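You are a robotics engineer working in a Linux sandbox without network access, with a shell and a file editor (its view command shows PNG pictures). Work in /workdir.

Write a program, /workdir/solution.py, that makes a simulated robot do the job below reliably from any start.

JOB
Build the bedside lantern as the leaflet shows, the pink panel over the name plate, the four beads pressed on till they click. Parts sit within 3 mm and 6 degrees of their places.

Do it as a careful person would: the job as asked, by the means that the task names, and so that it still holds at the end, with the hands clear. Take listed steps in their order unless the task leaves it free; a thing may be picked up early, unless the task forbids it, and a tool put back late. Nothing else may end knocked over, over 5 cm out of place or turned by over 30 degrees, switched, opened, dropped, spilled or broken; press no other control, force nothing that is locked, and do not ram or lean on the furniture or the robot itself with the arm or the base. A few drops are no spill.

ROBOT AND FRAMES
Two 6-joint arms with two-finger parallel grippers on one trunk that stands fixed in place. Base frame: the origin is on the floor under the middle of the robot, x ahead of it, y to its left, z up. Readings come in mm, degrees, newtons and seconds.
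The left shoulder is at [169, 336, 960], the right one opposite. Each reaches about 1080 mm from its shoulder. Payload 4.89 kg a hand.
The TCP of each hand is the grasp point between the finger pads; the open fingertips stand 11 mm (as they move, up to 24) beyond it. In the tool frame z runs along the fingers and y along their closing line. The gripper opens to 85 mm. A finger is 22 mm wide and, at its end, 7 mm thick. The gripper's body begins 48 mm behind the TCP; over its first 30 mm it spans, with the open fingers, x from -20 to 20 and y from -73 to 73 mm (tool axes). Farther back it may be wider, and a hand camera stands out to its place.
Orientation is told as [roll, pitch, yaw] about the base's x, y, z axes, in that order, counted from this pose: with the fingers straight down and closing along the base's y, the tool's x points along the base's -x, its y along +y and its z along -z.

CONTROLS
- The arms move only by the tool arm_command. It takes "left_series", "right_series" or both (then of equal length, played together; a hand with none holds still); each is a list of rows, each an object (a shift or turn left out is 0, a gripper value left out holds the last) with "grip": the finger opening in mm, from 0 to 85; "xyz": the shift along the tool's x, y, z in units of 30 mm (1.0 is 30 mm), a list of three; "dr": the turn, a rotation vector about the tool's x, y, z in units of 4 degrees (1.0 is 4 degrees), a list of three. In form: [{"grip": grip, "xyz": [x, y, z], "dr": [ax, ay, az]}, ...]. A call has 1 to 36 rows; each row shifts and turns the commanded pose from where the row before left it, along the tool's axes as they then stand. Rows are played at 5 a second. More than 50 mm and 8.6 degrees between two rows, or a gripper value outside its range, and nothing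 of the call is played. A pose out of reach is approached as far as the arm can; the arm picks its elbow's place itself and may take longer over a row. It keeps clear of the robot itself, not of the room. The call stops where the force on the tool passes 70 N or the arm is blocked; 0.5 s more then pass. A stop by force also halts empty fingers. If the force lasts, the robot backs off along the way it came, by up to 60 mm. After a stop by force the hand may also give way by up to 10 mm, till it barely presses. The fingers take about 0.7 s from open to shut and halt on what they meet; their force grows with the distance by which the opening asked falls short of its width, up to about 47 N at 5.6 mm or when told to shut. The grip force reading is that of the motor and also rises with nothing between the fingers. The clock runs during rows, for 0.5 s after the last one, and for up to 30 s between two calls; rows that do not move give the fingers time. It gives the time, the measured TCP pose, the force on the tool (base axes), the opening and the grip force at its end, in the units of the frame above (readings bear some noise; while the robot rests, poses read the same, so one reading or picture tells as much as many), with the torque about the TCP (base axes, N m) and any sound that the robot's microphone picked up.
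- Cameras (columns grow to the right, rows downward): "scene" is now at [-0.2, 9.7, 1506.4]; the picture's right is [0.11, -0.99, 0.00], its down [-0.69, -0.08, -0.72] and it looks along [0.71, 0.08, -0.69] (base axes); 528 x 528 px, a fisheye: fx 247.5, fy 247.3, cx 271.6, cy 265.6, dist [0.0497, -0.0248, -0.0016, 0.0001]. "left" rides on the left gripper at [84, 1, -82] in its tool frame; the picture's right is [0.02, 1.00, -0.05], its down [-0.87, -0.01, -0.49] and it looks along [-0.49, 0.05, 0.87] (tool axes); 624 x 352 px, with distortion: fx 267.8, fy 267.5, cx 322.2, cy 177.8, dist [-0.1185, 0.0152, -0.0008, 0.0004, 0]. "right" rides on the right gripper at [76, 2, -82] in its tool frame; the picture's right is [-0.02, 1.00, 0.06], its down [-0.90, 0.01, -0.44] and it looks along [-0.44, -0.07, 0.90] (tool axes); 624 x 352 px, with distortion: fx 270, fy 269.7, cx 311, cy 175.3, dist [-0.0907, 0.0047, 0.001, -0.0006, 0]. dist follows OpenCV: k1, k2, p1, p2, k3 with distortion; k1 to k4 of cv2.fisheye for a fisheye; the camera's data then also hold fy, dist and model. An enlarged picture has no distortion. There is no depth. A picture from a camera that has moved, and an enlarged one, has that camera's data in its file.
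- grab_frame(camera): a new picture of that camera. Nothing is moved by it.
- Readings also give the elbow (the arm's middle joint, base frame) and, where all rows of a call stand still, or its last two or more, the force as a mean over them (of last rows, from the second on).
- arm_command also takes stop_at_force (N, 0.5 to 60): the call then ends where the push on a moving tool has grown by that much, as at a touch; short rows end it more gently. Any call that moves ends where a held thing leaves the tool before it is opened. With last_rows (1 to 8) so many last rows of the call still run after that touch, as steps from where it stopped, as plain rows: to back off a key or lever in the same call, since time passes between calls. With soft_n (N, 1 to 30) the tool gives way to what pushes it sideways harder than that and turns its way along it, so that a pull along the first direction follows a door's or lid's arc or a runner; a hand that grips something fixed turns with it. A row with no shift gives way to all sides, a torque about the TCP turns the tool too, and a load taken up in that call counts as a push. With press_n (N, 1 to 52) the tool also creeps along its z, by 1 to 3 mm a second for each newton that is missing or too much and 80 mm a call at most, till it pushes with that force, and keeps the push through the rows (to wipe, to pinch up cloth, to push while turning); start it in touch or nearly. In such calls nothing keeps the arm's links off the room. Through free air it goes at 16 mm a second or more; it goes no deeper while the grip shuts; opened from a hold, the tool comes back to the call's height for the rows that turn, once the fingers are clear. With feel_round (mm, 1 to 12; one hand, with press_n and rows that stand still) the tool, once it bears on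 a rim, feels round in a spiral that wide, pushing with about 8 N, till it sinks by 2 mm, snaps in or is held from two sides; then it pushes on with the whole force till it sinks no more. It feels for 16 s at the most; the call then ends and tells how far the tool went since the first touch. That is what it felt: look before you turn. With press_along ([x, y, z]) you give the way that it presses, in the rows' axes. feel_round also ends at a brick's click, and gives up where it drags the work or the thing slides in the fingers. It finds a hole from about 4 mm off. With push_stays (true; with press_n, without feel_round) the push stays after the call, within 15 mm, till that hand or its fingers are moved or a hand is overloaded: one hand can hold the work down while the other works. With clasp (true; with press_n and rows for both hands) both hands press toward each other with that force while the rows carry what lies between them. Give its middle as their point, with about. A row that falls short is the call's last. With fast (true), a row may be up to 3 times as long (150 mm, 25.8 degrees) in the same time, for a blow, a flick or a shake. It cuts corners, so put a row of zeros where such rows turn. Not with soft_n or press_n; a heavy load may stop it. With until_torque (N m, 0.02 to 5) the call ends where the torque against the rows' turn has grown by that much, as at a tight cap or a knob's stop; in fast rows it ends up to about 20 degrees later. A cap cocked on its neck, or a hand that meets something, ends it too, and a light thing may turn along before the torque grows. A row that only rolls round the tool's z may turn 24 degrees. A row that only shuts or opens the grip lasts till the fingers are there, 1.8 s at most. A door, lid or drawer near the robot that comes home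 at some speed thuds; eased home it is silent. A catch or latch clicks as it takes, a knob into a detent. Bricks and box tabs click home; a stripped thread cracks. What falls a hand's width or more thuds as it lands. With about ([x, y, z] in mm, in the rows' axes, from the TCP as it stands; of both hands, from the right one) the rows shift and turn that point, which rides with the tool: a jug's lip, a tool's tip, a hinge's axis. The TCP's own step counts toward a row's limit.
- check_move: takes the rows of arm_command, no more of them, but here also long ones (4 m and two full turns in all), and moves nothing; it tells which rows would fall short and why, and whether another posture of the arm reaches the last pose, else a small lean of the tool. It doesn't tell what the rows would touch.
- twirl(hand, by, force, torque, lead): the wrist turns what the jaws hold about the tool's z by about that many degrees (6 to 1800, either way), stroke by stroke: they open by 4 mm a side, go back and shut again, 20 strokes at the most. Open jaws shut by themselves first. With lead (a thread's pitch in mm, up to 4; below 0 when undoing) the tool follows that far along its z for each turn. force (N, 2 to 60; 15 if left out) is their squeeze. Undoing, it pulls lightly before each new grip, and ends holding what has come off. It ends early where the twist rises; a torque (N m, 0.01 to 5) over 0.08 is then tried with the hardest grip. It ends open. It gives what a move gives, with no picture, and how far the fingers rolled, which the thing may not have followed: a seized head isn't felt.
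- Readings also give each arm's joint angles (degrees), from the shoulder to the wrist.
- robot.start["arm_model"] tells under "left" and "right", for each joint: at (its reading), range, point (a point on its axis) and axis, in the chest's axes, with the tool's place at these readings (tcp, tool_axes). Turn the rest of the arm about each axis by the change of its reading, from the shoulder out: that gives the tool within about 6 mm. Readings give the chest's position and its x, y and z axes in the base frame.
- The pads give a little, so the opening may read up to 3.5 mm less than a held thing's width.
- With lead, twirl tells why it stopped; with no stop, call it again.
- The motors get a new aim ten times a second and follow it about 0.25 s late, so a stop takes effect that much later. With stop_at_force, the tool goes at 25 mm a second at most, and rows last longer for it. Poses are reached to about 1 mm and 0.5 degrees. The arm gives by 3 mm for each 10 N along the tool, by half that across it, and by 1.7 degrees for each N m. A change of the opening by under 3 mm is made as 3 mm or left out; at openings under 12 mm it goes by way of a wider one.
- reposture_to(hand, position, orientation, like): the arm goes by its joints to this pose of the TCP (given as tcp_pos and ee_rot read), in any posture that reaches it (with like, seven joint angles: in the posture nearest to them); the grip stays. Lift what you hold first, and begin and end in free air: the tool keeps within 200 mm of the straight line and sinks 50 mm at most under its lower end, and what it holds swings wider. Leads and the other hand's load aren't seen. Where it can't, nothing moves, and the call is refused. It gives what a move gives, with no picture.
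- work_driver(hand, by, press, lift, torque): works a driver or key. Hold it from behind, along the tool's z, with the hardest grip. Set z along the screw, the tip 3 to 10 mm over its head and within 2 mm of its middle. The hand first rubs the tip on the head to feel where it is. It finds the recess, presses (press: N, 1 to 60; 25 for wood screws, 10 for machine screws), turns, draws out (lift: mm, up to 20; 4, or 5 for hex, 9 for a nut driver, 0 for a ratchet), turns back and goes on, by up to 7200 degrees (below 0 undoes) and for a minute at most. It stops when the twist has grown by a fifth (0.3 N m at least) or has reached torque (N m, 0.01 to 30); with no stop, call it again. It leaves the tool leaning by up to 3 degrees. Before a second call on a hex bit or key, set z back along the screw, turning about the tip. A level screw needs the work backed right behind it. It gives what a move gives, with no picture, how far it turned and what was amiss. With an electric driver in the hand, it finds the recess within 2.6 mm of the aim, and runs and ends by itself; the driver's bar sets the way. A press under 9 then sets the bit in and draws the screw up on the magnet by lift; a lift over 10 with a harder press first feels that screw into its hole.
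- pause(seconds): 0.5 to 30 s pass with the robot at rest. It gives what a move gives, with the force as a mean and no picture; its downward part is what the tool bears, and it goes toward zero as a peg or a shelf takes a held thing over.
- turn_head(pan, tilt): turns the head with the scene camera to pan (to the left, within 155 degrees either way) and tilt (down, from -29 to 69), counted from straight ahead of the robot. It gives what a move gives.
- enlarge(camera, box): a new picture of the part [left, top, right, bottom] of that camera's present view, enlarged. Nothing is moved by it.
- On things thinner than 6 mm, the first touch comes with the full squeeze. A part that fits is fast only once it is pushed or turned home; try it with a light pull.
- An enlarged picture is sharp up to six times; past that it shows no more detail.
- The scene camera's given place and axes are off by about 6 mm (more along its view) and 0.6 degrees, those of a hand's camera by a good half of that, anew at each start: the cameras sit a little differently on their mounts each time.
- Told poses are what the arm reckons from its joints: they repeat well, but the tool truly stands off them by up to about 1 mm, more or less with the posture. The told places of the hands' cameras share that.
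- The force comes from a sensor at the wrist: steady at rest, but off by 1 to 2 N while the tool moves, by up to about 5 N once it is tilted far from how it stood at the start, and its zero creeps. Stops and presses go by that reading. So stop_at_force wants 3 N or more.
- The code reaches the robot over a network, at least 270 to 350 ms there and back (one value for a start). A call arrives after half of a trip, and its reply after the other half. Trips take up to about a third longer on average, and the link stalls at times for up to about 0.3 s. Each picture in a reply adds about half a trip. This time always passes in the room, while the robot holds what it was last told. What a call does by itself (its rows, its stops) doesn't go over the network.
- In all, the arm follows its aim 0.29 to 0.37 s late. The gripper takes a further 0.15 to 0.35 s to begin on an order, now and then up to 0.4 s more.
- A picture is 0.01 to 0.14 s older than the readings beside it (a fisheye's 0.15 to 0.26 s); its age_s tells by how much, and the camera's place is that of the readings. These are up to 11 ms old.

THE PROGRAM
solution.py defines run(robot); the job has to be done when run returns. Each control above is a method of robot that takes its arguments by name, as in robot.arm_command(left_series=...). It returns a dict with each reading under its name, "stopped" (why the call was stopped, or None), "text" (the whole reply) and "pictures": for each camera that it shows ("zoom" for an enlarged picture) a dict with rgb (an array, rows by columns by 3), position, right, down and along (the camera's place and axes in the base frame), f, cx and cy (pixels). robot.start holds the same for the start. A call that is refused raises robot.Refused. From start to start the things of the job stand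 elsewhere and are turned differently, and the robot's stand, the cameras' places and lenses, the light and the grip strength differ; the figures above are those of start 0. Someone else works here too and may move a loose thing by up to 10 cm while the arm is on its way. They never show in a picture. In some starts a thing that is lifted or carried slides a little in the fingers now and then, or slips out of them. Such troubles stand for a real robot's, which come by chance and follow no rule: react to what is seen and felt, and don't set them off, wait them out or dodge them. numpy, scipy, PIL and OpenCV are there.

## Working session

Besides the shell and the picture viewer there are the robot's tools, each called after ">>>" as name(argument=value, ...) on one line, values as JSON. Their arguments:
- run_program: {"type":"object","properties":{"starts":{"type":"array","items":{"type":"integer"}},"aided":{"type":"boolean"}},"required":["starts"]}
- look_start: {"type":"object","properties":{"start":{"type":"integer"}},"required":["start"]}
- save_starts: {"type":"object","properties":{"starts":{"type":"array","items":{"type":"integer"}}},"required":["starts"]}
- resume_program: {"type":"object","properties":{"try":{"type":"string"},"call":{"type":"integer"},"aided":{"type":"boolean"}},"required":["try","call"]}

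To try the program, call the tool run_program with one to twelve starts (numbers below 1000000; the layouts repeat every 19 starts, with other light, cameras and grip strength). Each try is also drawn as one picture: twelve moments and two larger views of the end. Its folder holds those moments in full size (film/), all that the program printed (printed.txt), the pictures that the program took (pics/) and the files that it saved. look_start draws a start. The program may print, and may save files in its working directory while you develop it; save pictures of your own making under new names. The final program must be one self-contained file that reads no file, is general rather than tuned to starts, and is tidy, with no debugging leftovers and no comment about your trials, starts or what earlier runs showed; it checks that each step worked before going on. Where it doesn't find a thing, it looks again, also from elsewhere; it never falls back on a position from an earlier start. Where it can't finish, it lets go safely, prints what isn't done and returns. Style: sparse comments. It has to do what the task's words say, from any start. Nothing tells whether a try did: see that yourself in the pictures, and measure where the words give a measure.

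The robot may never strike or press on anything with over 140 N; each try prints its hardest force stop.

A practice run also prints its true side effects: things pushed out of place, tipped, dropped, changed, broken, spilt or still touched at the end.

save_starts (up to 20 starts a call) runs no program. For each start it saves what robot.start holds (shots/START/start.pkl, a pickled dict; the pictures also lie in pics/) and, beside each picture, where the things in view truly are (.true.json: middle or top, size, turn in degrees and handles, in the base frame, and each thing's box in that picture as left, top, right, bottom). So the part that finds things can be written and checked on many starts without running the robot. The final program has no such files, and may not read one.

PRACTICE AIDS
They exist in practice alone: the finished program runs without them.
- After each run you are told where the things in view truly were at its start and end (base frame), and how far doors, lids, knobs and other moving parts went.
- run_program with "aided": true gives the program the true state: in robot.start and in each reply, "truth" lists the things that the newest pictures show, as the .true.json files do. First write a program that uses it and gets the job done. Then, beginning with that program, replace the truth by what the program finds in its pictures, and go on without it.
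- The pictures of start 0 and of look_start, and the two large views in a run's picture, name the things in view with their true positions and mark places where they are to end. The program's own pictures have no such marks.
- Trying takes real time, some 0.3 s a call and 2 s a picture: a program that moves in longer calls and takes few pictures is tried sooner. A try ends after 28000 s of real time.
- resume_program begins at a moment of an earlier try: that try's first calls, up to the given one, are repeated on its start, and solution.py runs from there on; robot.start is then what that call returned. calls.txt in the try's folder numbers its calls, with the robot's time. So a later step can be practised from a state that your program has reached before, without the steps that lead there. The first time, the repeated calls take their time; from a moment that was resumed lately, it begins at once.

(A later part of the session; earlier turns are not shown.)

```bash
cd /workdir && cat src/d_world.py src/e_robot.py
```

```text
class World:
    """What is known of the table: the lantern so far, the loose parts, the trays and the leaflet."""

    def __init__(self, base):
        self.base, self.level = base, base.pose[2, 3]
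        self.fitted, self.loose, self.fixtures = [], [], []
        self.held, self.dropped = None, {}

    @property
    def size(self):
        return self.base.size

    @property
    def things(self):
        return [self.base, *self.fitted, *self.loose, *self.fixtures]

    def known(self, *kinds):
        return [thing for thing in self.loose if thing.kind in kinds and thing.sure]

    def left_over(self, kind):
        used = sum(thing.kind == kind for thing in [*self.fitted, self.held] if thing)
        return (4 if kind in ("post", "bead") else 1) - used

    def missing(self, kinds=PARTS):
        return [kind for kind in kinds if len(self.known(kind)) < self.left_over(kind)]

    def track(self, view, reach):
        """Updates the loose things in view; one that isn't there any more stays as an obstacle only."""
        for thing in self.loose:
            if view.shows(view.project(thing.middle)):
                before = thing.pose
                visible, support = thing.refit([view], [t for t in self.things if t.sure], reach)
                if visible > 0.7:
                    thing.sure = support > 0.4
                if visible < 0.5 or support < 0.5:
                    thing.pose = before

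    def discover(self, view):
        """Looks for missing parts that stand upright."""
        candidates = []
        for kind in self.missing():
            height = 7 if kind == "post" else 6 if kind in PANELS else TRAY_FLOOR
            candidates += guesses(view, kind, self.size, standing(kind), self.level + height * self.size, 10)
        candidates = [thing for score, thing in sorted(candidates, key=lambda entry: -entry[0]) if score > 0.25]
        for least, thing in itertools.product((0.85, 0.76, 0.67), candidates):
            others = [other for other in self.things if other.sure]
            if not self.missing([thing.kind]) or self.taken(thing, others):
                continue
            visible, support = thing.refit([view], others)
            quality = (support + thing.contrast(view, others)) / 2
            if visible > 0.3 and quality > least and not self.taken(thing, others):
                trace("  found", thing.kind, thing.pose[:3, 3], "visible %.2f support %.2f quality %.2f" % (visible, support, quality))
                thing.doubtful = thing.kind in self.dropped
                self.add(thing)

    def discover_fallen(self, views, kind):
        """Looks for a part that lies anyhow; gives the best match, if any."""
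        others, matches = [other for other in self.things if other.sure], [(0.5, None)]
        for T in tumbled(views, kind, self.size, [other.body for other in others], self.level):
            thing = Thing(kind, self.size, T)
            thing.fallen = True
            visible, support = thing.refit(views, others, 6, 6, 10)
            quality = 0.7 * support + 0.3 * np.median([thing.contrast(view, others) for view in views])
            if visible > 0.3 and lowest(*thing.body) > self.level - 5 and not self.taken(thing, others):
                matches.append((quality, thing))
        quality, thing = max(matches, key=lambda match: match[0])
        trace("  fallen", kind, np.sort([match[0] for match in matches])[::-1][:5], thing and (thing.middle, thing.pose[:3, 2]), check=thing)
        if thing:
            if kind == "bead" and tilt_of(thing.pose) < 15:
                thing.pose, thing.fallen = pose(*thing.middle) @ pose(z=-BEAD_TOP * self.size / 2), False
            thing.doubtful = True
            self.add(thing)
        return thing

    def add(self, thing):
        self.loose.append(thing)
        same = [other for other in self.loose if other.kind == thing.kind]
        if len(same) > self.left_over(thing.kind):
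            self.loose.remove(min(same, key=lambda other: (other.sure, gap(other.pose, thing.pose))))

    @staticmethod
    def taken(thing, others):
        return any(norm(thing.middle - other.middle) < (60 if {thing.kind, other.kind} == {"roof", "base"} else 12)
                   for other in others if other.kind in KINDS)

    def add_trays(self):
        """Infers each tray from the parts that stand in its racks."""
        for name, racked, places, others, room in (
                ("post tray", ["post"], box((-78, -26, 26, 78), (85,), (0,)), ["candle", "bead"], (104, 100)),
                ("panel tray", PANELS, box((-52.5, 52.5), (56.5, 103.5), (0,)), ["roof"], (20, 20))):
            racked, others = self.known(*racked), self.known(*others)
            if len(racked) < 2 or not others:
                continue
            places, feet = places * self.size, np.array([(*thing.pose[:2, 3], self.level) for thing in racked])

            def misfit(T):
                offsets = norm(apply(T, places) - feet[:, None], axis=2).min(1)
                outside = abs(apply(inv(T), [t.middle for t in others])[:, :2] / self.size + (0, 45)) - room
                return np.minimum(offsets, 15).sum() + np.clip(outside, 0, 15).sum()

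            best = min((pose(*a, yaw=heading(b - a) - heading(d - c)) @ pose(*-c)
                        for a, b in itertools.combinations(feet, 2)
                        for c, d in itertools.permutations(places, 2)), key=misfit)
            self.fixtures = [thing for thing in self.fixtures if thing.kind != name] + [Thing(name, self.size, best)]
            for thing, foot in zip(racked, feet):
                if thing.kind == "post" and norm(apply(best, places) - foot, axis=1).min() < 8:
                    thing.pose = pose(*thing.pose[:3, 3], yaw=yaw_of(best))

    def cloud(self, but=None):
        return np.vstack([thing.cloud for thing in self.things if thing is not but])

    def floor(self, point):
        """The height of the table, or of a tray's floor, under a point."""
        in_tray = any((abs(apply(inv(tray.pose), point)[:2]) < np.multiply((115, 135), self.size)).all()
                      for tray in self.fixtures if "tray" in tray.kind)
        return self.level + in_tray * TRAY_FLOOR * self.size

    def inset(self, points):
        """How far points lie inside the part of the table that the things on it span."""
        edges = ConvexHull(np.vstack([thing.points for thing in self.things])[:, :2]).equations
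        return -(points[..., :2] @ edges[:, :2].T + edges[:, 2]).max(-1)

    def sight_lantern(self, view, reach=3.0):
        """Fits the base and the play of the parts on it; tells whether they are there."""
        parts, start = [self.base, *self.fitted], raised(self.base.pose, self.level - self.base.pose[2, 3])
        spread = np.concatenate([(2, 2, 0.4, 0, 0, 1.5), *(PLAY[part.kind] for part in self.fitted)])

        def placer(index):
            if index == 0:
                return lambda x: start @ pose(*x[:6])
            return lambda x: start @ pose(*x[:6]) @ parts[index].slot @ pose(*x[6 * index:6 * index + 6])

        others = [thing for thing in [*self.things, self.held] if thing]
        items = [(view, part.model, placer(i), part.blockers(others)) for i, part in enumerate(parts)]
        x, outlines = fit(items, spread, reach)
        poses = [item[2](x) for item in items]
        shares = [outline.weights.sum() for outline in outlines]
        support = np.dot(shares, [o.support(T) for o, T in zip(outlines, poses)]) / (sum(shares) + 1)
        trace("  lantern %.2f" % support, x[:6], " ".join(p.kind[:2] + "%.1f/%.2f" % judge([o], T) for p, o, T in zip(parts, outlines, poses) if o.visible > 0.1))
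        if support < 0.4 or sum(shares) < 25:
            return sum(shares) < 25
        for part, T, outline in zip(parts, poses, outlines):
            part.pose = T
            if outline.visible > 0.15:
                part.seated = outline.support(T) > (0.12 if part.seated else 0.4)
        return True

    def find_lantern(self, view):
        top = next((part for part in self.fitted if part.kind == "roof"), self.base)
        for _, found in guesses(view, top.kind, self.size, standing("base"), top.pose[2, 3], 6):
            if gap(found.pose, top.pose) < 160:
                found.refit([view], [], 6)
                turn = wrap(yaw_of(found.pose) - yaw_of(top.pose), 90)
                change = pose(*found.pose[:3, 3], yaw=turn) @ pose(*-top.pose[:3, 3])
                self.shift_lantern(change)
                if self.sight_lantern(view):
                    return True
                self.shift_lantern(inv(change))
        return False

    def shift_lantern(self, change):
        for part in [self.base, *self.fitted]:
            part.pose = change @ part.pose

    def mouth(self, slot):
        """A slot's pose as the tops of the posts round it now stand."""
        T = self.base.pose @ slot
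        top = (0, 0, (POST_TOP + 6) * self.size)
        posts = [part for part in self.fitted
                 if part.kind == "post" and norm((part.slot - slot)[:2, 3]) < 1.5 * PITCH * self.size]
        if not posts:
            return T
        meant = apply(inv(slot), [apply(post.slot, top) for post in posts])[:, :2] @ (1, 1j)
        actual = apply(inv(T), [apply(post.pose, top) for post in posts])[:, :2] @ (1, 1j)
        turn = np.angle(actual @ meant.conj(), deg=True) if len(posts) > 1 else 0.0
        return T @ pose(actual.mean().real, actual.mean().imag, yaw=turn)


def clearance(bodies, cloud):
    least = 40.0
    for model, T in bodies:
        local = apply(inv(T), cloud)
        for solid in model:
            near = local[abs(local - solid.centre).max(1) < solid.radius + 40]
            if solid.normal is None and len(near):
                least = min(least, solid.distances(near).min())
    return least


# The robot

class Setback(Exception):
    """An attempt went wrong and may be made again."""


class Slipped(Setback):
    """The held part has left the fingers."""


class Camera:
    def __init__(self, robot, name):
        self.robot, self.name, self.lens = robot, name, robot.start["pictures"][name]
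        self.correction, self.gains, self.hue_shift = np.eye(4), np.ones(3), 0.0

    def frame(self, told, points, blockers=()):
        """An enlarged picture that just holds the points."""
        lens, local = self.lens, apply(inv(told @ self.correction), points)
        slopes = local[:, :2] / np.maximum(local[:, 2:], 5.0)
        radius = norm(slopes, axis=1, keepdims=True) + 1e-9
        bent = np.arctan(radius) if lens.get("model") == "fisheye" else np.minimum(radius, 1.6)
        bent = bent * (1 + lens["dist"][0] * bent ** 2 + lens["dist"][1] * bent ** 4)
        extent = np.array(lens["rgb"].shape[1::-1])
        pixels = np.clip((lens["cx"], lens["cy"]) + lens["f"] * slopes * bent / radius, 0, extent)
        half = extent / 2 * np.clip((np.ptp(pixels, axis=0) / extent).max(), 0.18, 1)
        middle = np.clip((pixels.min(0) + pixels.max(0)) / 2, half, extent - half)
        corners = np.round([*(middle - half), *(middle + half)]).astype(int).tolist()
        return View(self.robot.enlarge(camera=self.name, box=corners)["pictures"]["zoom"], self, blockers)

    def balance(self, view):
        """Takes out the colour cast by the picture's near-grey parts and its wood."""
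        pixels, gains = view.picture["rgb"][::4, ::4].reshape(-1, 3) + 1.0, np.ones(3)
        for tolerance in (0.35, 0.2, 0.15):
            even = pixels / gains
            grey = pixels[(np.ptp(even, axis=1) < tolerance * even.max(1)) & (abs(pixels.max(1) - 155) < 90)]
            if len(grey):
                gains = np.median(grey / grey.mean(1, keepdims=True), 0)
        self.gains = gains / TABLE_TINT
        view.refresh()
        hue, saturation, value = view.hsv.reshape(-1, 3).T
        wood = hue[(hue < 34) & (saturation > 0.3) & (saturation < 0.6) & (value > 0.15)]
        self.hue_shift = float(np.median(wood)) - 20 if len(wood) else 0.0


class Head:
    def __init__(self, robot):
        self.robot, self.camera = robot, Camera(robot, "scene")
        self.told = camera_pose(self.camera.lens)

    def turn(self, pan, tilt):
        self.robot.turn_head(pan=pan, tilt=tilt)
        self.told = camera_pose(self.robot.grab_frame(camera="scene")["pictures"]["scene"])

    def look(self, points):
        return self.camera.frame(self.told, points)


class Arm:
    REACH, ROLL = 808.0, 170.0

    def __init__(self, robot, name):
        self.robot, self.name, self.camera = robot, name, Camera(robot, name)
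        self.side = 1 if name == "left" else -1
        self.root = np.array([60.0, 420.0 * self.side, 960.0])
        self.home = pose(400, 560 * self.side, 1110, yaw=30 * self.side)
        self.least_opening, self.clicks = None, 0
        self.read(robot.start)
        self.mount = inv(self.pose) @ camera_pose(self.camera.lens)

    def read(self, reply):
        self.pose = pose(*reply[self.name + "_tcp_pos"], *reply[self.name + "_ee_rot"])
        self.opening, self.force = reply[self.name + "_opening"], np.array(reply[self.name + "_ft_force"])

    def look(self, points):
        return self.camera.frame(self.pose @ self.mount, points, [(hand_model(self.opening)[:7], self.pose)])

    def posture(self, hand):
        """The arm's stretch, the heading of its plane and its wrist's roll for a pose of the hand."""
        wrist = apply(hand, (0, 0, 242)) - self.root
        radius = np.sqrt(max(wrist[:2] @ wrist[:2] - 134 ** 2, 1))
        azimuth = heading(wrist) + self.side * heading((radius, 134))
        x, y, z = (pose(yaw=-azimuth) @ hand)[:3, :3].T
        out = np.array([z[2], 0, -z[0]]) / np.hypot(z[0], z[2])
        return norm((radius, 0, wrist[2]) - 100 * out), azimuth, heading((out @ x, -out @ y))

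    def reaches(self, *hands):
        return all(200 < stretch < self.REACH and abs(roll) < self.ROLL
                   for stretch, _, roll in map(self.posture, hands))

    def nearest(self, hand):
        """A pose to look from, drawn in and turned as far as the arm needs."""
        for _ in range(6):
            stretch, azimuth, roll = self.posture(hand)
            pull = apply(pose(yaw=azimuth), (np.clip(stretch, 210, self.REACH - 2) - stretch, 0, 0))
            hand = pose(*pull) @ hand @ pose(yaw=np.clip(roll, 2 - self.ROLL, self.ROLL - 2) - roll)
        return hand

    def coordinates(self, hand):
        _, azimuth, roll = self.posture(hand)
        yaw = azimuth + roll + wrap(yaw_of(hand) - azimuth - roll)
        return np.r_[hand[:3, 3], turn_vector(hand @ pose(yaw=-yaw)), yaw]

    def line(self, start, end, step):
        """Poses along a straight line, turning the way that the wrist's range allows."""
        first = self.coordinates(start)
        change = self.coordinates(end) - first
        count = int(max(norm(change[:3]) / step, norm(change[3:]) / 8.2)) + 1
        return [pose(*q[:3]) @ turning(q[3:6]) @ pose(yaw=q[6])
                for q in first + change * np.arange(1, count + 1)[:, None] / count]

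    def attainable(self, goal, point=(0, 0, 0)):
        """The pose that whole steps of the drive (1 mm, half a degree) lead to, with a point of the hand kept true."""
        T = turning(np.round(2 * turn_vector(goal @ inv(self.pose))) / 2) @ self.pose
        T[:3, 3] = self.pose[:3, 3]
        return pose(*np.round(apply(goal, point) - apply(T, point))) @ T

    def play(self, rows, **options):
        """Plays rows; tells whether they ran to their end."""
        for first in range(0, len(rows), 36):
            reply = self.robot.arm_command(**{self.name + "_series": rows[first:first + 36]}, **options)
            self.read(reply)
            self.clicks += any(sound in str(reply.get("heard")) for sound in ("snap", "click"))
            if self.least_opening is not None:
                if self.opening < self.least_opening or "left the tool" in str(reply["stopped"]):
                    self.least_opening = None
                    raise Slipped("it slipped out of the fingers")
            if reply["stopped"]:
                return False
        return True

    def follow(self, poses, grip=None, **options):
        rows = []
        for before, after in zip([self.pose, *poses], [*poses, poses[-1]]):
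            change = inv(before) @ after
            rows.append({"xyz": (TOOL_AXES * change[:3, 3] / 30).tolist(),
                         "dr": (TOOL_AXES * turn_vector(change) / 4).tolist()})
        if grip is not None:
            rows[0]["grip"] = float(grip)
        return self.play(rows, **options)

    def move(self, *goals, step=45.0, grip=None):
        poses, goals = [], [*goals[:-1], self.attainable(goals[-1])]
        for start, goal in zip([self.pose, *goals], goals):
            poses += self.line(start, goal, step) + [goal]
        if not self.follow(poses, grip):
            raise Setback("the arm was stopped on its way")

    def settle(self, goal, point=(0, 0, 0)):
        """Goes to a nearby pose as exactly as the drive can."""
        for _ in range(3):
            aim = self.attainable(goal, point)
            if abs(apply(goal, point) - apply(self.pose, point)).max() < 0.7 and np.allclose(aim[:3, :3], self.pose[:3, :3], atol=0.01):
                break
            self.move(aim, step=15)

    def feel(self, shift, force, step=5.0):
        """Moves by a shift until the push has grown by the force; tells whether it did."""
        return not self.follow(self.line(self.pose, pose(*np.round(shift)) @ self.pose, step), stop_at_force=force)

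    def sink(self, height, force, step=5.0):
        return self.feel((0, 0, height - self.pose[2, 3]), force, step)

    def feel_round(self):
        self.play([{}, {}], press_n=9, feel_round=4, press_along=(-TOOL_AXES * self.pose[2, :3]).tolist())

    def grip(self, opening):
        self.least_opening = None
        self.play([{"grip": float(opening)}, {}])
```

```bash
cd /workdir && cat src/f_build.py; cat dev/z_dev.py; cat build.sh
```

```text
# The job

Plan = collections.namedtuple("Plan", "cost arm thing spin grasp turn")


def backed(hand, thing, extra=0.0):
    """The hand drawn up between its own jaws till its fingertips are clear of a thing."""
    way = np.array([0, 0, 1.0]) - hand[:3, 1] * hand[2, 1] + 0.05 * hand[:3, 2]
    way /= norm(way)
    overlap = (thing.points @ way).max() - (corners(hand_model(0)[:2], hand) @ way).min()
    return pose(*(way * (overlap + 10 + extra))) @ hand


class Builder:
    def __init__(self, robot):
        self.robot, self.head = robot, Head(robot)
        self.arms = [Arm(robot, "left"), Arm(robot, "right")]
        self.world = self.active = self.in_hand = self.panels = None
        self.measured, self.steps = [], []

    # Moving about

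    def room(self, hand, opening, cloud):
        """How much room the hand and its load have at a pose."""
        held = self.world.held
        bodies = [(hand_model(opening), hand)] + ([(held.model, hand @ self.in_hand)] if held else [])
        return min(clearance(bodies, cloud), *(lowest(*body) - self.world.level for body in bodies))

    def travel(self, arm, goal, opening=None):
        """Goes up, across and down, as low as leaves good room; the other arm makes way first."""
        if self.active not in (None, arm):
            self.park()
        self.active = None if goal is arm.home else arm
        cloud, widest, routes = self.world.cloud(), round(max(arm.opening, opening or 0)), []
        low = min(arm.pose[2, 3], goal[2, 3])
        for height in np.arange(low, max(low + 1, self.world.level + 480), 20):
            start, end = (arm.nearest(raised(T, height - T[2, 3])) if height > T[2, 3] + 1 else T
                          for T in (arm.pose, goal))
            room = min(self.room(T, widest, cloud) for T in [start, *arm.line(start, end, 25)])
            routes.append((room - height / 100, start, end))
            if room > min(25, 3 + 0.25 * gap(start, end) + 0.4 * norm(turn_vector(inv(start) @ end))):
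                routes = routes[-1:]
                break
        _, start, end = max(routes, key=lambda route: route[0])
        if opening is not None and gap(start, arm.pose) > 1 and abs(opening - arm.opening) > 3:
            arm.move(start)
        arm.move(*[T for T in (start, end) if gap(T, arm.pose) > 2 and T is not goal], goal, grip=opening)
        if gap(arm.pose, goal) > 2.5:
            arm.move(goal)

    def park(self):
        if self.active:
            self.travel(self.active, self.active.home)

    # Getting ready

    def find_base(self):
        wide = self.head.look(box((420, 1250), (-560, 560), (TABLE_GUESS,)))
        self.head.camera.balance(wide)
        level = self.world.level if self.world else TABLE_GUESS
        found = [entry for size in (0.88, 0.96, 1.04, 1.12)
                 for entry in guesses(wide, "base", size, standing("base"), level, 3)]
        for _, base in sorted(found, key=lambda entry: -entry[0])[:6]:
            view = self.head.look(base.around(90))
            self.head.camera.balance(view)

            def place(x):
                return base.pose @ pose(*x[:2], yaw=x[2]) @ scaling(1 + x[3])

            x, (outline,) = fit([(view, base.model, place, ())], (8, 8, 5, 0.08), 8)
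            trace("base", base.pose[:3, 3], base.size, x, outline.support(place(x)), outline.support(place(x), 1))
            if outline.support(place(x)) > 0.55 and outline.support(place(x), 1) > 0.4:
                return Thing("base", base.size * (1 + x[3]), base.pose @ pose(*x[:2], yaw=x[2])), view
        raise Setback("the base can't be found")

    def adjust(self, views, mount, spread, reach):
        """Fits how the views' camera sits and the base's pose and size, within the given spreads."""
        camera, base = views[0].camera, self.world.base
        before = camera.correction
        for pieces, distance in ((1, reach), (None, 3)):
            def placer(view, start=base.pose):
                return lambda x: (view.pose @ inv(pose(*x[:6])) @ view.inverse
                                  @ start @ pose(*x[6:9], yaw=x[9]) @ scaling(1 + x[10]))

            for view in views:
                view.refresh()
            items = [(view, base.model[:pieces], placer(view), ()) for view in views]
            x, outlines = fit(items, (*mount, *spread), distance)
            supports = [outline.support(item[2](x)) for outline, item in zip(outlines, items) if outline.visible > 0.3]
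            camera.correction = camera.correction @ pose(*x[:6])
            base = Thing("base", base.size * (1 + x[10]), base.pose @ pose(*x[6:9], yaw=x[9]))
        trace("adjust", camera.name, camera.correction[:3, 3], turn_vector(camera.correction), base.pose[:3, 3], "%.4f" % base.size, np.array(supports))
        if min(supports, default=0) < 0.5:
            camera.correction = before
            raise Setback("the base isn't where it was seen")
        self.world.base, self.world.level = base, base.pose[2, 3]

    def touch_base(self, arm):
        """Sets the shut fingers down inside the ring; gives how much higher the base is than thought."""
        top = apply(self.world.base.pose, (0, 0, BASE_TOP * self.world.size))
        outward = arm.posture(pose(*top))[1]
        hands = [pose(*top, pitch=-lean, yaw=outward) @ pose(z=tip_length(0)) for lean in range(0, 36, 5)]
        hand = next((hand for hand in hands if arm.reaches(raised(hand, -15), raised(hand, 30))), None)
        if hand is None:
            raise Setback("the base is out of reach")
        self.travel(arm, raised(hand, 18), 0)
        if not arm.sink(hand[2, 3] - 15, 4, 3):
            raise Setback("the base wasn't felt")
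        return lowest(hand_model(0), arm.pose) - top[2]

    def measure_base(self, arm):
        """Looks at the base from all round and touches it, which also shows how the hand's camera sits."""
        world = self.world
        sides = sorted((pose(yaw=yaw) for yaw in (0, 90, 180, 270)),
                       key=lambda side: arm.posture(world.base.pose @ side)[2])
        views = []
        for side, back, height in zip(sides, (70, 35, 70, 35), (290, 215, 290, 215)):
            self.travel(arm, arm.nearest(world.base.pose @ side @ pose(-back, 0, height)), 0)
            views.append(arm.look(world.base.around(15 if self.measured else 45)))
        arm.camera.balance(views[0])
        doubt = (5, 5, 3, 2, 0.002) if self.measured else (20, 20, 20, 3, 0.05)
        self.adjust(views, (3, 3, 0, 0.3, 0.3, 0.4), doubt, 35)
        rise = self.touch_base(arm)
        trace("rise", rise)
        arm.move(raised(arm.pose, 40))
        if abs(rise) > 12:
            raise Setback("the base wasn't felt where it was seen")
        world.base.pose = raised(world.base.pose, rise)
        arm.camera.correction = inv(views[0].told) @ raised(views[0].told @ arm.camera.correction, rise)
        for side in reversed(sides):
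            hand = world.base.pose @ side @ pose(z=95)
            if gap(arm.nearest(hand), hand) < 5:
                arm.move(arm.nearest(hand))
                views.append(arm.look(world.base.around(3)))
        self.adjust(views, (3, 3, 1, 0.4, 0.4, 0.4), (2, 2, 0, 1, 0.02), 3)
        self.plate_side(views)
        return len(views) > len(sides)

    def plate_side(self, views):
        """Turns the base's frame so that the name plate faces its -y."""
        base, scores = self.world.base, {}
        patch = box(np.linspace(-15, 15, 9), (-BASE_HALF - 0.6,), (12, 14, 16)) * base.size
        for yaw, view in itertools.product((0, 90, 180, 270), views):
            T = base.pose @ pose(yaw=yaw)
            sight = apply(inv(T), view.eye) - patch.mean(0)
            if -sight[1] > 0.12 * norm(sight) and view.shows(view.project(apply(T, patch))).all():
                left, middle, right = (sample(view.rgb, view.project(apply(T, patch + (x * base.size, 0, 0)))).mean()
                                       for x in (-45, 0, 45))
                scores.setdefault(yaw, []).append(np.log(middle / max(left, right)))
        ranked = sorted((np.mean(scores.get(yaw, 0.25)), yaw) for yaw in (0, 90, 180, 270))
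        trace("plate", ranked)
        if ranked[-1][0] - ranked[-2][0] < 0.15:
            raise Setback("the name plate can't be made out")
        base.pose = base.pose @ pose(yaw=ranked[-1][1])

    def survey(self):
        """With the head's camera: the leaflet, the parts and their trays."""
        world = self.world
        area = box((520, 1300), (-620, 620), (world.level, world.level + 100))
        for _ in range(2):
            view = self.head.look(area)
            score, (x, y, yaw) = find_leaflet(view, world.level)
            leaflet = Thing("leaflet", 1.0, pose(x, y, world.level, yaw=yaw))
            area = leaflet.around(25)
        self.panels = read_leaflet(view, sheet_pose(x, y, world.level, yaw))
        if score < 0.5 or not self.panels:
            raise Setback("the leaflet can't be read")
        world.fixtures, world.loose = [leaflet], []
        for side in (1, -1):
            area = box((-190, 170), (110 * side, 480 * side), (0, 130))
            world.discover(self.head.look(area + world.base.pose[:3, 3]))
        world.add_trays()

    def better_place(self):
        """The shift that brings the base within easy reach of both arms, staying between the trays."""
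        world = self.world
        middle = world.base.pose[:3, 3]

        def strain(shift):
            return sum(max(0, norm((middle + shift - arm.root)[:2]) - 805) for arm in self.arms)

        if strain(0) < 12:
            return np.zeros(3)
        cloud = world.cloud(world.base)
        best = (strain(0), np.zeros(3))
        for shift in box(np.arange(-220, 1, 10), np.arange(-120, 121, 10), (0,)):
            cost = strain(shift) + 0.2 * norm(shift)
            if cost < best[0] and (middle + shift)[0] > cloud[:, 0].min() + 50 and world.inset(middle + shift) > 0:
                room = min(clearance([(world.base.model[:1], pose(*(shift * share)) @ world.base.pose)], cloud)
                           for share in (0.25, 0.5, 0.75, 1))
                best = min(best, (cost + 4 * max(0, 15 - room), shift), key=lambda entry: entry[0])
        return best[1]

    def bring_near(self):
        """Slides the bare base to a better place by its ring, if need be; tells whether it did."""
        shift = self.better_place()
        if not shift.any():
            return False
        trace("shift", shift)
        arm = min(self.arms, key=lambda arm: norm(self.world.base.pose[:3, 3] - arm.root))
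        self.touch_base(arm)
        arm.move(raised(arm.pose, 1))
        slack = 11 * shift / norm(shift)
        start = arm.pose
        arm.feel(shift + slack, 15)
        self.world.base.pose = pose(*((arm.pose - start)[:2, 3] - slack[:2])) @ self.world.base.pose
        arm.move(pose(*(-slack / 2)) @ arm.pose, raised(pose(*(-slack / 2)) @ arm.pose, 40))
        return True

    def get_ready(self):
        """Finds everything, brings the base within reach and measures it with both hands."""
        base, seen = self.find_base()
        if self.measured:
            base = Thing("base", self.world.size, base.pose)
        self.world = world = World(base)
        self.survey()
        for arm in sorted(self.arms, key=lambda arm: norm(base.pose[:3, 3] - arm.root)):
            if arm not in self.measured and self.measure_base(arm):
                self.measured.append(arm)
            if seen:
                self.park()
                self.adjust([seen], (5, 5, 8, 0.6, 0.6, 0.3), (0, 0, 0, 0, 0), 35)
                self.survey()
                seen = None
                if self.bring_near() and arm not in self.measured and self.measure_base(arm):
                    self.measured.append(arm)
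        size = world.size
        sockets = [pose(x * PITCH * size, y * PITCH * size) for x, y in CORNERS]
        roof = (BASE_TOP - TENON + POST_TOP) * size
        self.steps = [("candle", pose(z=BASE_TOP * size)),
                      *(("post", raised(corner, (BASE_TOP - TENON) * size)) for corner in sockets),
                      *((colour, pose(yaw=side) @ pose(0, -PITCH * size, BASE_TOP * size)) for colour, side in self.panels),
                      ("roof", pose(z=roof)),
                      *(("bead", raised(corner, roof + ROOF_PLATE * size)) for corner in sockets)]

    # Searching

    def overlook(self, spot, half):
        """Views of a part of the table by the nearer hand, from three sides in turn."""
        arm = min(self.measured, key=lambda arm: norm(spot[:2] - arm.root[:2]) - 60 * (arm is self.active))
        cloud, outward = self.world.cloud(), arm.posture(pose(*spot))[1]
        area = spot + lathe((half, -min(half, spot[2] - self.world.level)), (0.8 * half, 0.8 * half))
        for turn, slant in ((0, 35), (90, 16), (-90, 35)):
            eye = pose(*spot, pitch=-slant, yaw=outward + turn) @ pose(z=min(230 + half, 400), pitch=16)
            hand = arm.nearest(eye @ pose(*-arm.mount[:3, 3]))
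            while self.room(hand, 85, cloud) < 20:
                hand = arm.nearest(raised(hand, 20))
            self.travel(arm, hand, 85)
            yield arm.look(area)

    def inspect(self, thing):
        """Looks closely at a part that may lie anyhow."""
        world = self.world
        world.loose.remove(thing)
        views = list(self.overlook(thing.middle, 0.7 * KINDS[thing.kind].height * world.size + 15))
        found = world.discover_fallen(views, thing.kind)
        if found:
            found.doubtful = False

    def search(self, kind):
        """Looks for a part where it was lost, then on its tray, then all over the table."""
        world = self.world
        mates = ("roof", *PANELS) if kind in ("roof", *PANELS) else ("candle", "post", "bead")
        tray = "panel tray" if "roof" in mates else "post tray"
        spots = [(world.dropped[kind], 180)] if kind in world.dropped else []
        spots += [(thing.pose[:3, 3], 150) for thing in world.fixtures if thing.kind == tray]
        spots += [(spot + (world.base.pose[0, 3], 0, 0), 200) for spot in box((-100, 120), (0, 330, -330), (0,))]
        for spot, half in spots:
            views = []
            for view in self.overlook(np.array([*spot[:2], world.level]), half):
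                views.append(view)
                world.track(view, 10)
                world.discover(view)
                if not any(part.kind in mates for part in world.fitted) and kind not in world.dropped:
                    world.add_trays()
                if world.known(kind):
                    break
            else:
                world.discover_fallen(views, kind)
            if self.confirm(kind):
                return
        raise Setback("it can't be found")

    def confirm(self, kind):
        for thing in self.world.known(kind):
            if thing.doubtful:
                self.inspect(thing)
        return self.world.known(kind)

    # Fetching

    def opening_for(self, kind):
< truncated lines 295-346 >
...p.argmin(setting)]))
            plans += [plan for plan in own if plan.cost < np.inf]
        return min(plans, key=lambda plan: plan.cost, default=None)

    def fetch(self, plan):
        """Looks at the part twice on the way down and takes it up."""
        world, (_, arm, thing, spin, grasp, _) = self.world, plan
        hand, opening = thing.pose @ spin @ grasp, self.opening_for(thing.kind)
        trace("fetch", thing.kind, arm.name, "cost %.0f" % plan.cost, thing.pose[:3, 3], "yaw %.0f lean %.0f/%.0f" % (yaw_of(hand), tilt_of(hand), turn_vector(grasp)[1]))
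        self.travel(arm, arm.nearest(backed(hand, thing, 70) @ pose(y=22 if hand[2, 1] > 0 else -22)), opening)
        views = [arm.look(thing.around(50))]
        world.track(views[0], 8)
        world.discover(views[0])
        if not thing.sure or thing not in world.loose:
            raise Setback("it isn't where it was seen")
        self.travel(arm, backed(thing.pose @ spin @ grasp, thing))
        views.append(arm.look(thing.around(12)))
        thing.refit(views, world.things, 4, 1.5)
        _, support = thing.refit(views[1:], world.things, 1, 0, 0.5)
        trace("  seen", thing.pose[:3, 3], turn_vector(pose(yaw=-yaw_of(thing.pose)) @ thing.pose), "%.2f" % support, check=thing)
        if support < 0.45:
            thing.sure = False
            raise Setback("it isn't where it was seen")
        hand = thing.pose @ spin @ grasp
        above = backed(hand, thing)
        arm.settle(above)
        if arm.feel((hand - arm.pose)[:3, 3], 5):
            if gap(arm.pose, hand) > 3.5:
                arm.move(above)
                raise Setback("the fingers met something")
            arm.move(raised(arm.pose, 1.5))
        arm.grip(0)
        width = KINDS[thing.kind].width * world.size
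        if not max(width - 4, 1.2) < arm.opening < width + 2:
            arm.grip(opening)
            arm.move(above)
            thing.sure = False
            raise Setback("the grip missed")
        self.in_hand = inv(grasp)
        self.in_hand[[0, 2], 3] = (inv(arm.pose) @ thing.pose)[[0, 2], 3]
        world.loose.remove(thing)
        world.held, arm.least_opening, thing.pose = thing, arm.opening / 2, arm.pose @ self.in_hand
        lift = thing.pose[:3, 2] if tilt_of(thing.pose) < 15 else np.array([0, 0, 1])
        arm.move(pose(*(30 * lift)) @ arm.pose, step=15)

    def sight_held(self, arm, views):
        """Fits how the part sits between the fingers, down which it may have slid."""
        thing, pad, fits = self.world.held, arm.pose @ pose(z=-10), []
        spread = (0.5, 0.4, 2.5, 0.2, 1.5 + thing.fallen, 1.5 if thing.kind == "roof" else 0.2)
        for slide in (0, *range(-6, int(KINDS[thing.kind].height - KINDS[thing.kind].tips), 4)):
            def place(x):
                return pad @ pose(*x) @ inv(pad) @ raised(arm.pose @ self.in_hand, -slide)

            x, outlines = fit([(view, thing.model, place, ()) for view in views], spread, 5)
            visible, support = judge(outlines, place(x))
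            fits.append((support * min(1, visible / 0.4) + 0.08 * (slide == 0), place(x)))
        support, thing.pose = max(fits, key=lambda entry: entry[0])
        trace("  held", (inv(arm.pose) @ thing.pose - self.in_hand)[:3, 3], turn_vector(inv(arm.pose) @ thing.pose @ inv(self.in_hand)), "%.2f/%.2f" % (fits[0][0], support), check=thing)
        self.in_hand = inv(arm.pose) @ thing.pose

    def release(self, arm):
        thing, self.world.held = self.world.held, None
        thing.pose = arm.pose @ self.in_hand
        arm.grip(self.opening_for(thing.kind))
        arm.move(backed(arm.pose, thing), arm.nearest(backed(arm.pose, thing, 30)))

    def set_down(self, arm, target):
        """Puts the held part down gently at a pose off the lantern."""
        thing, hand = self.world.held, target @ inv(self.in_hand)
        trace("SET DOWN", thing.kind, target[:3, 3], target[:3, 2])
        self.travel(arm, raised(hand, 32))
        arm.settle(raised(hand, 32), self.in_hand[:3, 3])
        if arm.sink(hand[2, 3] - 8, 5, 3) and gap(arm.pose, hand) > 9:
            arm.feel_round()
        self.world.loose.append(thing)
        thing.doubtful = thing.fallen
        self.release(arm)

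    def lay_out(self, kind):
        """Moves a part that can't be fitted as it lies to a free spot: upright, or with its top toward the robot."""
        world = self.world
        spots = box(np.arange(420, 900, 20), np.arange(-400, 401, 20), (world.level,))
        room = np.minimum(KDTree(world.cloud(world.known(kind)[0])[:, :2]).query(spots[:, :2])[0], world.inset(spots))
        spot = spots[np.argmax(np.minimum(room, 90) - spots[:, 0] / 10)]
        for rest in [pose()] * (kind in ("candle", "bead", "roof")) + [pose(pitch=-90)] * (kind in ("candle", "bead", "post")):
            model = Thing(kind, world.size, rest)
            target = pose(*(spot - model.middle)[:2], world.floor(spot) - lowest(*model.body)) @ rest
            plan = self.plan(kind, target)
            if plan:
                self.fetch(plan)
                return self.set_down(plan.arm, target @ plan.turn)
        raise Setback("it can't be taken as it lies")

    # Fitting

    def find_lantern(self, arm):
        """Finds the lantern again after it has been moved."""
        world = self.world
        trace("LANTERN LOST")
        for turn in (0, 60, -60, 120):
            over = pose(*world.base.pose[:3, 3], yaw=yaw_of(arm.pose) + turn) @ pose(40, 0, 340)
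            self.travel(arm, arm.nearest(over))
            if world.find_lantern(arm.look(world.base.around(110))):
                return
        raise Setback("the lantern can't be found")

    def insert(self, arm, slot):
        """One try at setting the held part into its slot; tells whether it went home."""
        world, thing, clicks = self.world, self.world.held, arm.clicks
        entry = KINDS[thing.kind].entry * world.size
        self.travel(arm, self.hover(thing.kind, world.base.pose @ slot @ inv(self.in_hand)))
        thing.pose = arm.pose @ self.in_hand
        half = {"bead": 12, "post": 35}.get(thing.kind, 55) * world.size
        views = [arm.look(np.vstack([thing.around(4), apply(world.base.pose @ slot, slab(half, entry, entry))]))]
        if thing.kind == "post":
            views.append(arm.look(apply(thing.pose, slab(15, -10, 50))))
        self.sight_held(arm, views)
        if not world.sight_lantern(views[0]):
            self.find_lantern(arm)
            return False
        mouth = world.mouth(slot) @ inv(self.in_hand)
        home = mouth[2, 3]

        def short():
            return arm.pose[2, 3] - home

        over = max(short(), entry + 10)
        arm.move(raised(arm.pose, over - short()), raised(mouth, over), step=15)
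        if not arm.sink(home + entry + 4, 5):
            arm.settle(raised(mouth, short()), self.in_hand[:3, 3])
        trace("  aimed", (arm.pose @ self.in_hand - world.mouth(slot))[:3, 3], check=world.base)
        if arm.sink(home + entry - 7, 5, 2) and short() > 3.5:
            trace("FEEL ROUND", thing.kind, "%.1f" % short())
            arm.feel_round()
        if short() < max(entry - 5, 3.5):
            if short() < 20 or not arm.sink(home + 6, 8):
                arm.sink(home - 7, 8, 2)
        trace("  inserted", "short %.1f" % short(), arm.force)
        thing.pose = arm.pose @ self.in_hand
        if arm.clicks > clicks and thing.kind == "bead":
            return True
        if -5 < short() < 4 and world.sight_lantern(arm.look(np.vstack([thing.points, world.base.points]))):
            return True
        trace("RETRY", thing.kind, "%.1f" % short())
        arm.move(raised(arm.pose, max(entry + 8 - short(), 10)), step=15)
        return False

    def press(self, arm, bead):
        """Presses on a bead with the shut fingers, harder each time, till it clicks."""
        clicks, top = arm.clicks, apply(bead.pose, (0, 0, BEAD_TOP * bead.size))
        outward = arm.posture(pose(*top))[1]
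        hands = [pose(*top, yaw=yaw_of(arm.pose)), *(pose(*top, pitch=-lean, yaw=outward) for lean in (8, 16, 24))]
        hands = [hand @ pose(z=tip_length(0)) for hand in hands]
        hand = next((hand for hand in hands if arm.reaches(raised(hand, -25), raised(hand, 25))), hands[-1])
        self.travel(arm, raised(hand, 10), 0)
        arm.settle(raised(hand, 10))
        for force in (25, 42, 56):
            arm.sink(hand[2, 3] - 32, force, 2)
            trace("  pressed", force, arm.clicks - clicks, "short %.1f" % (arm.pose - hand)[2, 3], arm.force)
            if arm.clicks > clicks:
                break
        arm.move(raised(arm.pose, 40))

    def mount(self, kind, slot):
        world = self.world
        if not self.confirm(kind):
            self.search(kind)
        plan = self.plan(kind, world.base.pose @ slot)
        if plan is None:
            return self.lay_out(kind)
        self.fetch(plan)
        arm, thing, origin, clicks = plan.arm, plan.thing, plan.thing.pose, plan.arm.clicks
        try:
            if not any(self.insert(arm, slot @ plan.turn) for _ in range(4)):
                raise Setback("it doesn't go into its place")
        except Slipped:
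            raise
        except Setback:
            self.set_down(arm, origin)
            raise
        self.release(arm)
        thing.slot, thing.pose, thing.fallen = slot, world.mouth(slot), False
        world.fitted.append(thing)
        if kind == "bead" and arm.clicks == clicks:
            self.press(arm, thing)
        thing.fast = arm.clicks > clicks
        world.sight_lantern(arm.look(thing.around(40)))
        trace("  placed", (inv(world.base.pose @ slot) @ thing.pose)[:3, 3], "tilt %.1f" % tilt_of(thing.pose), check=thing)

    def review(self):
        """Looks again at parts that weren't seen in their places; those that aren't there count as dropped."""
        world = self.world
        for part in [part for part in world.fitted if not part.seated]:
            trace("REVIEW", part.kind)
            if not any(world.sight_lantern(view) and part.seated for view in self.overlook(part.middle, 90)):
                trace("GONE", part.kind)
                world.fitted.remove(part)
                world.dropped[part.kind] = part.middle

    def open_steps(self):
        return [step for step in self.steps if not any(part.slot is step[1] for part in self.world.fitted)]

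    def build(self):
        for arm in self.arms:
            arm.move(arm.home)
        self.head.turn(0, 45)
        for _ in range(4):
            try:
                self.get_ready()
                break
            except Setback as setback:
                trace("SETBACK", setback)
                self.park()
        world, tries = self.world, collections.Counter()
        while self.open_steps() and tries[len(world.fitted)] < 5:
            kind, slot = self.open_steps()[0]
            tries[len(world.fitted)] += 1
            try:
                if tries[len(world.fitted)] == 1 and kind in ("candle", self.panels[0][0]):
                    self.search(kind)
                self.mount(kind, slot)
                self.review()
            except Slipped:
                trace("SLIPPED", kind, self.active.pose[:3, 3])
                world.dropped[kind], world.held = self.active.pose[:3, 3], None
                self.active.move(self.active.nearest(raised(self.active.pose, 60)))
            except Setback as setback:
                trace("SETBACK", kind, setback)
                tries[len(world.fitted)] += 3 * ("can't" in str(setback))
        self.park()
        trace("END", [kind for kind, _ in self.open_steps()], [part.fast for part in world.fitted if part.kind == "bead"])


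def run(robot):
    Builder(robot).build()


import pickle, time, traceback
np.set_printoptions(precision=2, suppress=True, linewidth=200, legacy='1.25')
LOG = []; STATE = dict(clock=0, truth=[]); SUMMARY = []
class Rec:
    def __init__(s, r): s.r = r; s.start = r.start; s.Refused = r.Refused; LOG.append(dict(call='start', args={}, out=_slim(r.start)))
    def __getattr__(s, n):
        def f(**k):
            o = getattr(s.r, n)(**k)
            LOG.append(dict(call=n, args=k, out=_slim(o)))
            if 'clock' in o: STATE['clock'] = o['clock']
            if o.get('pictures'): STATE['truth'] = o.get('truth', [])
            if n == 'arm_command':
                extra = [l[:150] for l in o['text'].split('\n') if l.strip() and 'by as much as was asked' not in l and not l.startswith(('left', 'right', 'clock', 'chest', 'head'))]
                if extra: trace('    says', extra)
            return o
        return f
def _slim(o): return {a: (b if a != 'pictures' else {c: {x: y for x, y in p.items() if x != 'rgb'} for c, p in b.items()}) for a, b in o.items()}
def trace(*a, check=None):
    if check is not None:
        c = [t for t in STATE['truth'] if 'size' in t and (t['name'].split()[0] if t['name'].endswith('panel') else t['name'].split()[-1]) == check.kind]
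        if c:
            m = check.middle + (0, 0, 2.85 * check.size * (check.kind == 'base'))
            t = min(c, key=lambda t: norm(t['centre'] - m)); a += ('| err', m - t['centre'], 'tilt', t['tilt'])
    if str(a[0]).isupper(): SUMMARY.append('%d %s' % (len(LOG) - 1, ' '.join(map(str, a))[:110]))
    print(len(LOG) - 1, '%.0fs' % STATE['clock'], *a)
_run = run
def run(robot):
    try: _run(Rec(robot))
    except Exception as e: print(traceback.format_exc()); SUMMARY.append('CRASH %r' % e)
    finally:
        pickle.dump(LOG, open('log.pkl', 'wb')); print('\n' * 2500); print('; '.join(SUMMARY)[:600], 'cpu %.0f' % time.process_time())
import sys
_frame = Camera.frame
def frame(self, *a, **k):
    v = _frame(self, *a, **k); v.log = LOG[-1]; b = STATE.get('b'); w = b and b.world
    v.log['cam'] = (self.correction.copy(), self.gains.copy(), self.hue_shift); v.log['ov'] = []
    if w:
        d = lambda t: t and dict(kind=t.kind, size=t.size, pose=t.pose.copy(), slot=t.slot, sure=t.sure, fallen=t.fallen)
        v.log['world'] = dict(base=d(w.base), held=d(w.held), level=w.level, in_hand=getattr(b, 'in_hand', None), **{n: [d(t) for t in getattr(w, n)] for n in ('fitted', 'loose', 'fixtures')})
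    return v
Camera.frame = frame
_init = Builder.__init__
def init(self, r): _init(self, r); STATE['b'] = self
Builder.__init__ = init
_fit = fit
def fit(items, *a, **k):
    x, O = _fit(items, *a, **k)
    if sys._getframe(2).f_code.co_name != 'discover':
        for o, it in zip(O, items):
            if len(o.points) and hasattr(o, 'edges') and hasattr(o.view, 'log'):
                T = it[2](x); o.view.log['ov'].append(np.c_[o.view.project(apply(T, o.points)), (abs(o.misses(T)) < np.maximum(1.2, .5 / o.grain)) * o.trust].astype(np.float32))
    return x, O
#!/bin/bash
cd /workdir
if [ "$1" = final ]; then cat src/[a-y]_*.py | grep -v '^\s*trace(' > solution.py; else cat src/[a-y]_*.py dev/z_dev.py > solution.py; fi
python3 -m py_compile solution.py && wc -l solution.py
```

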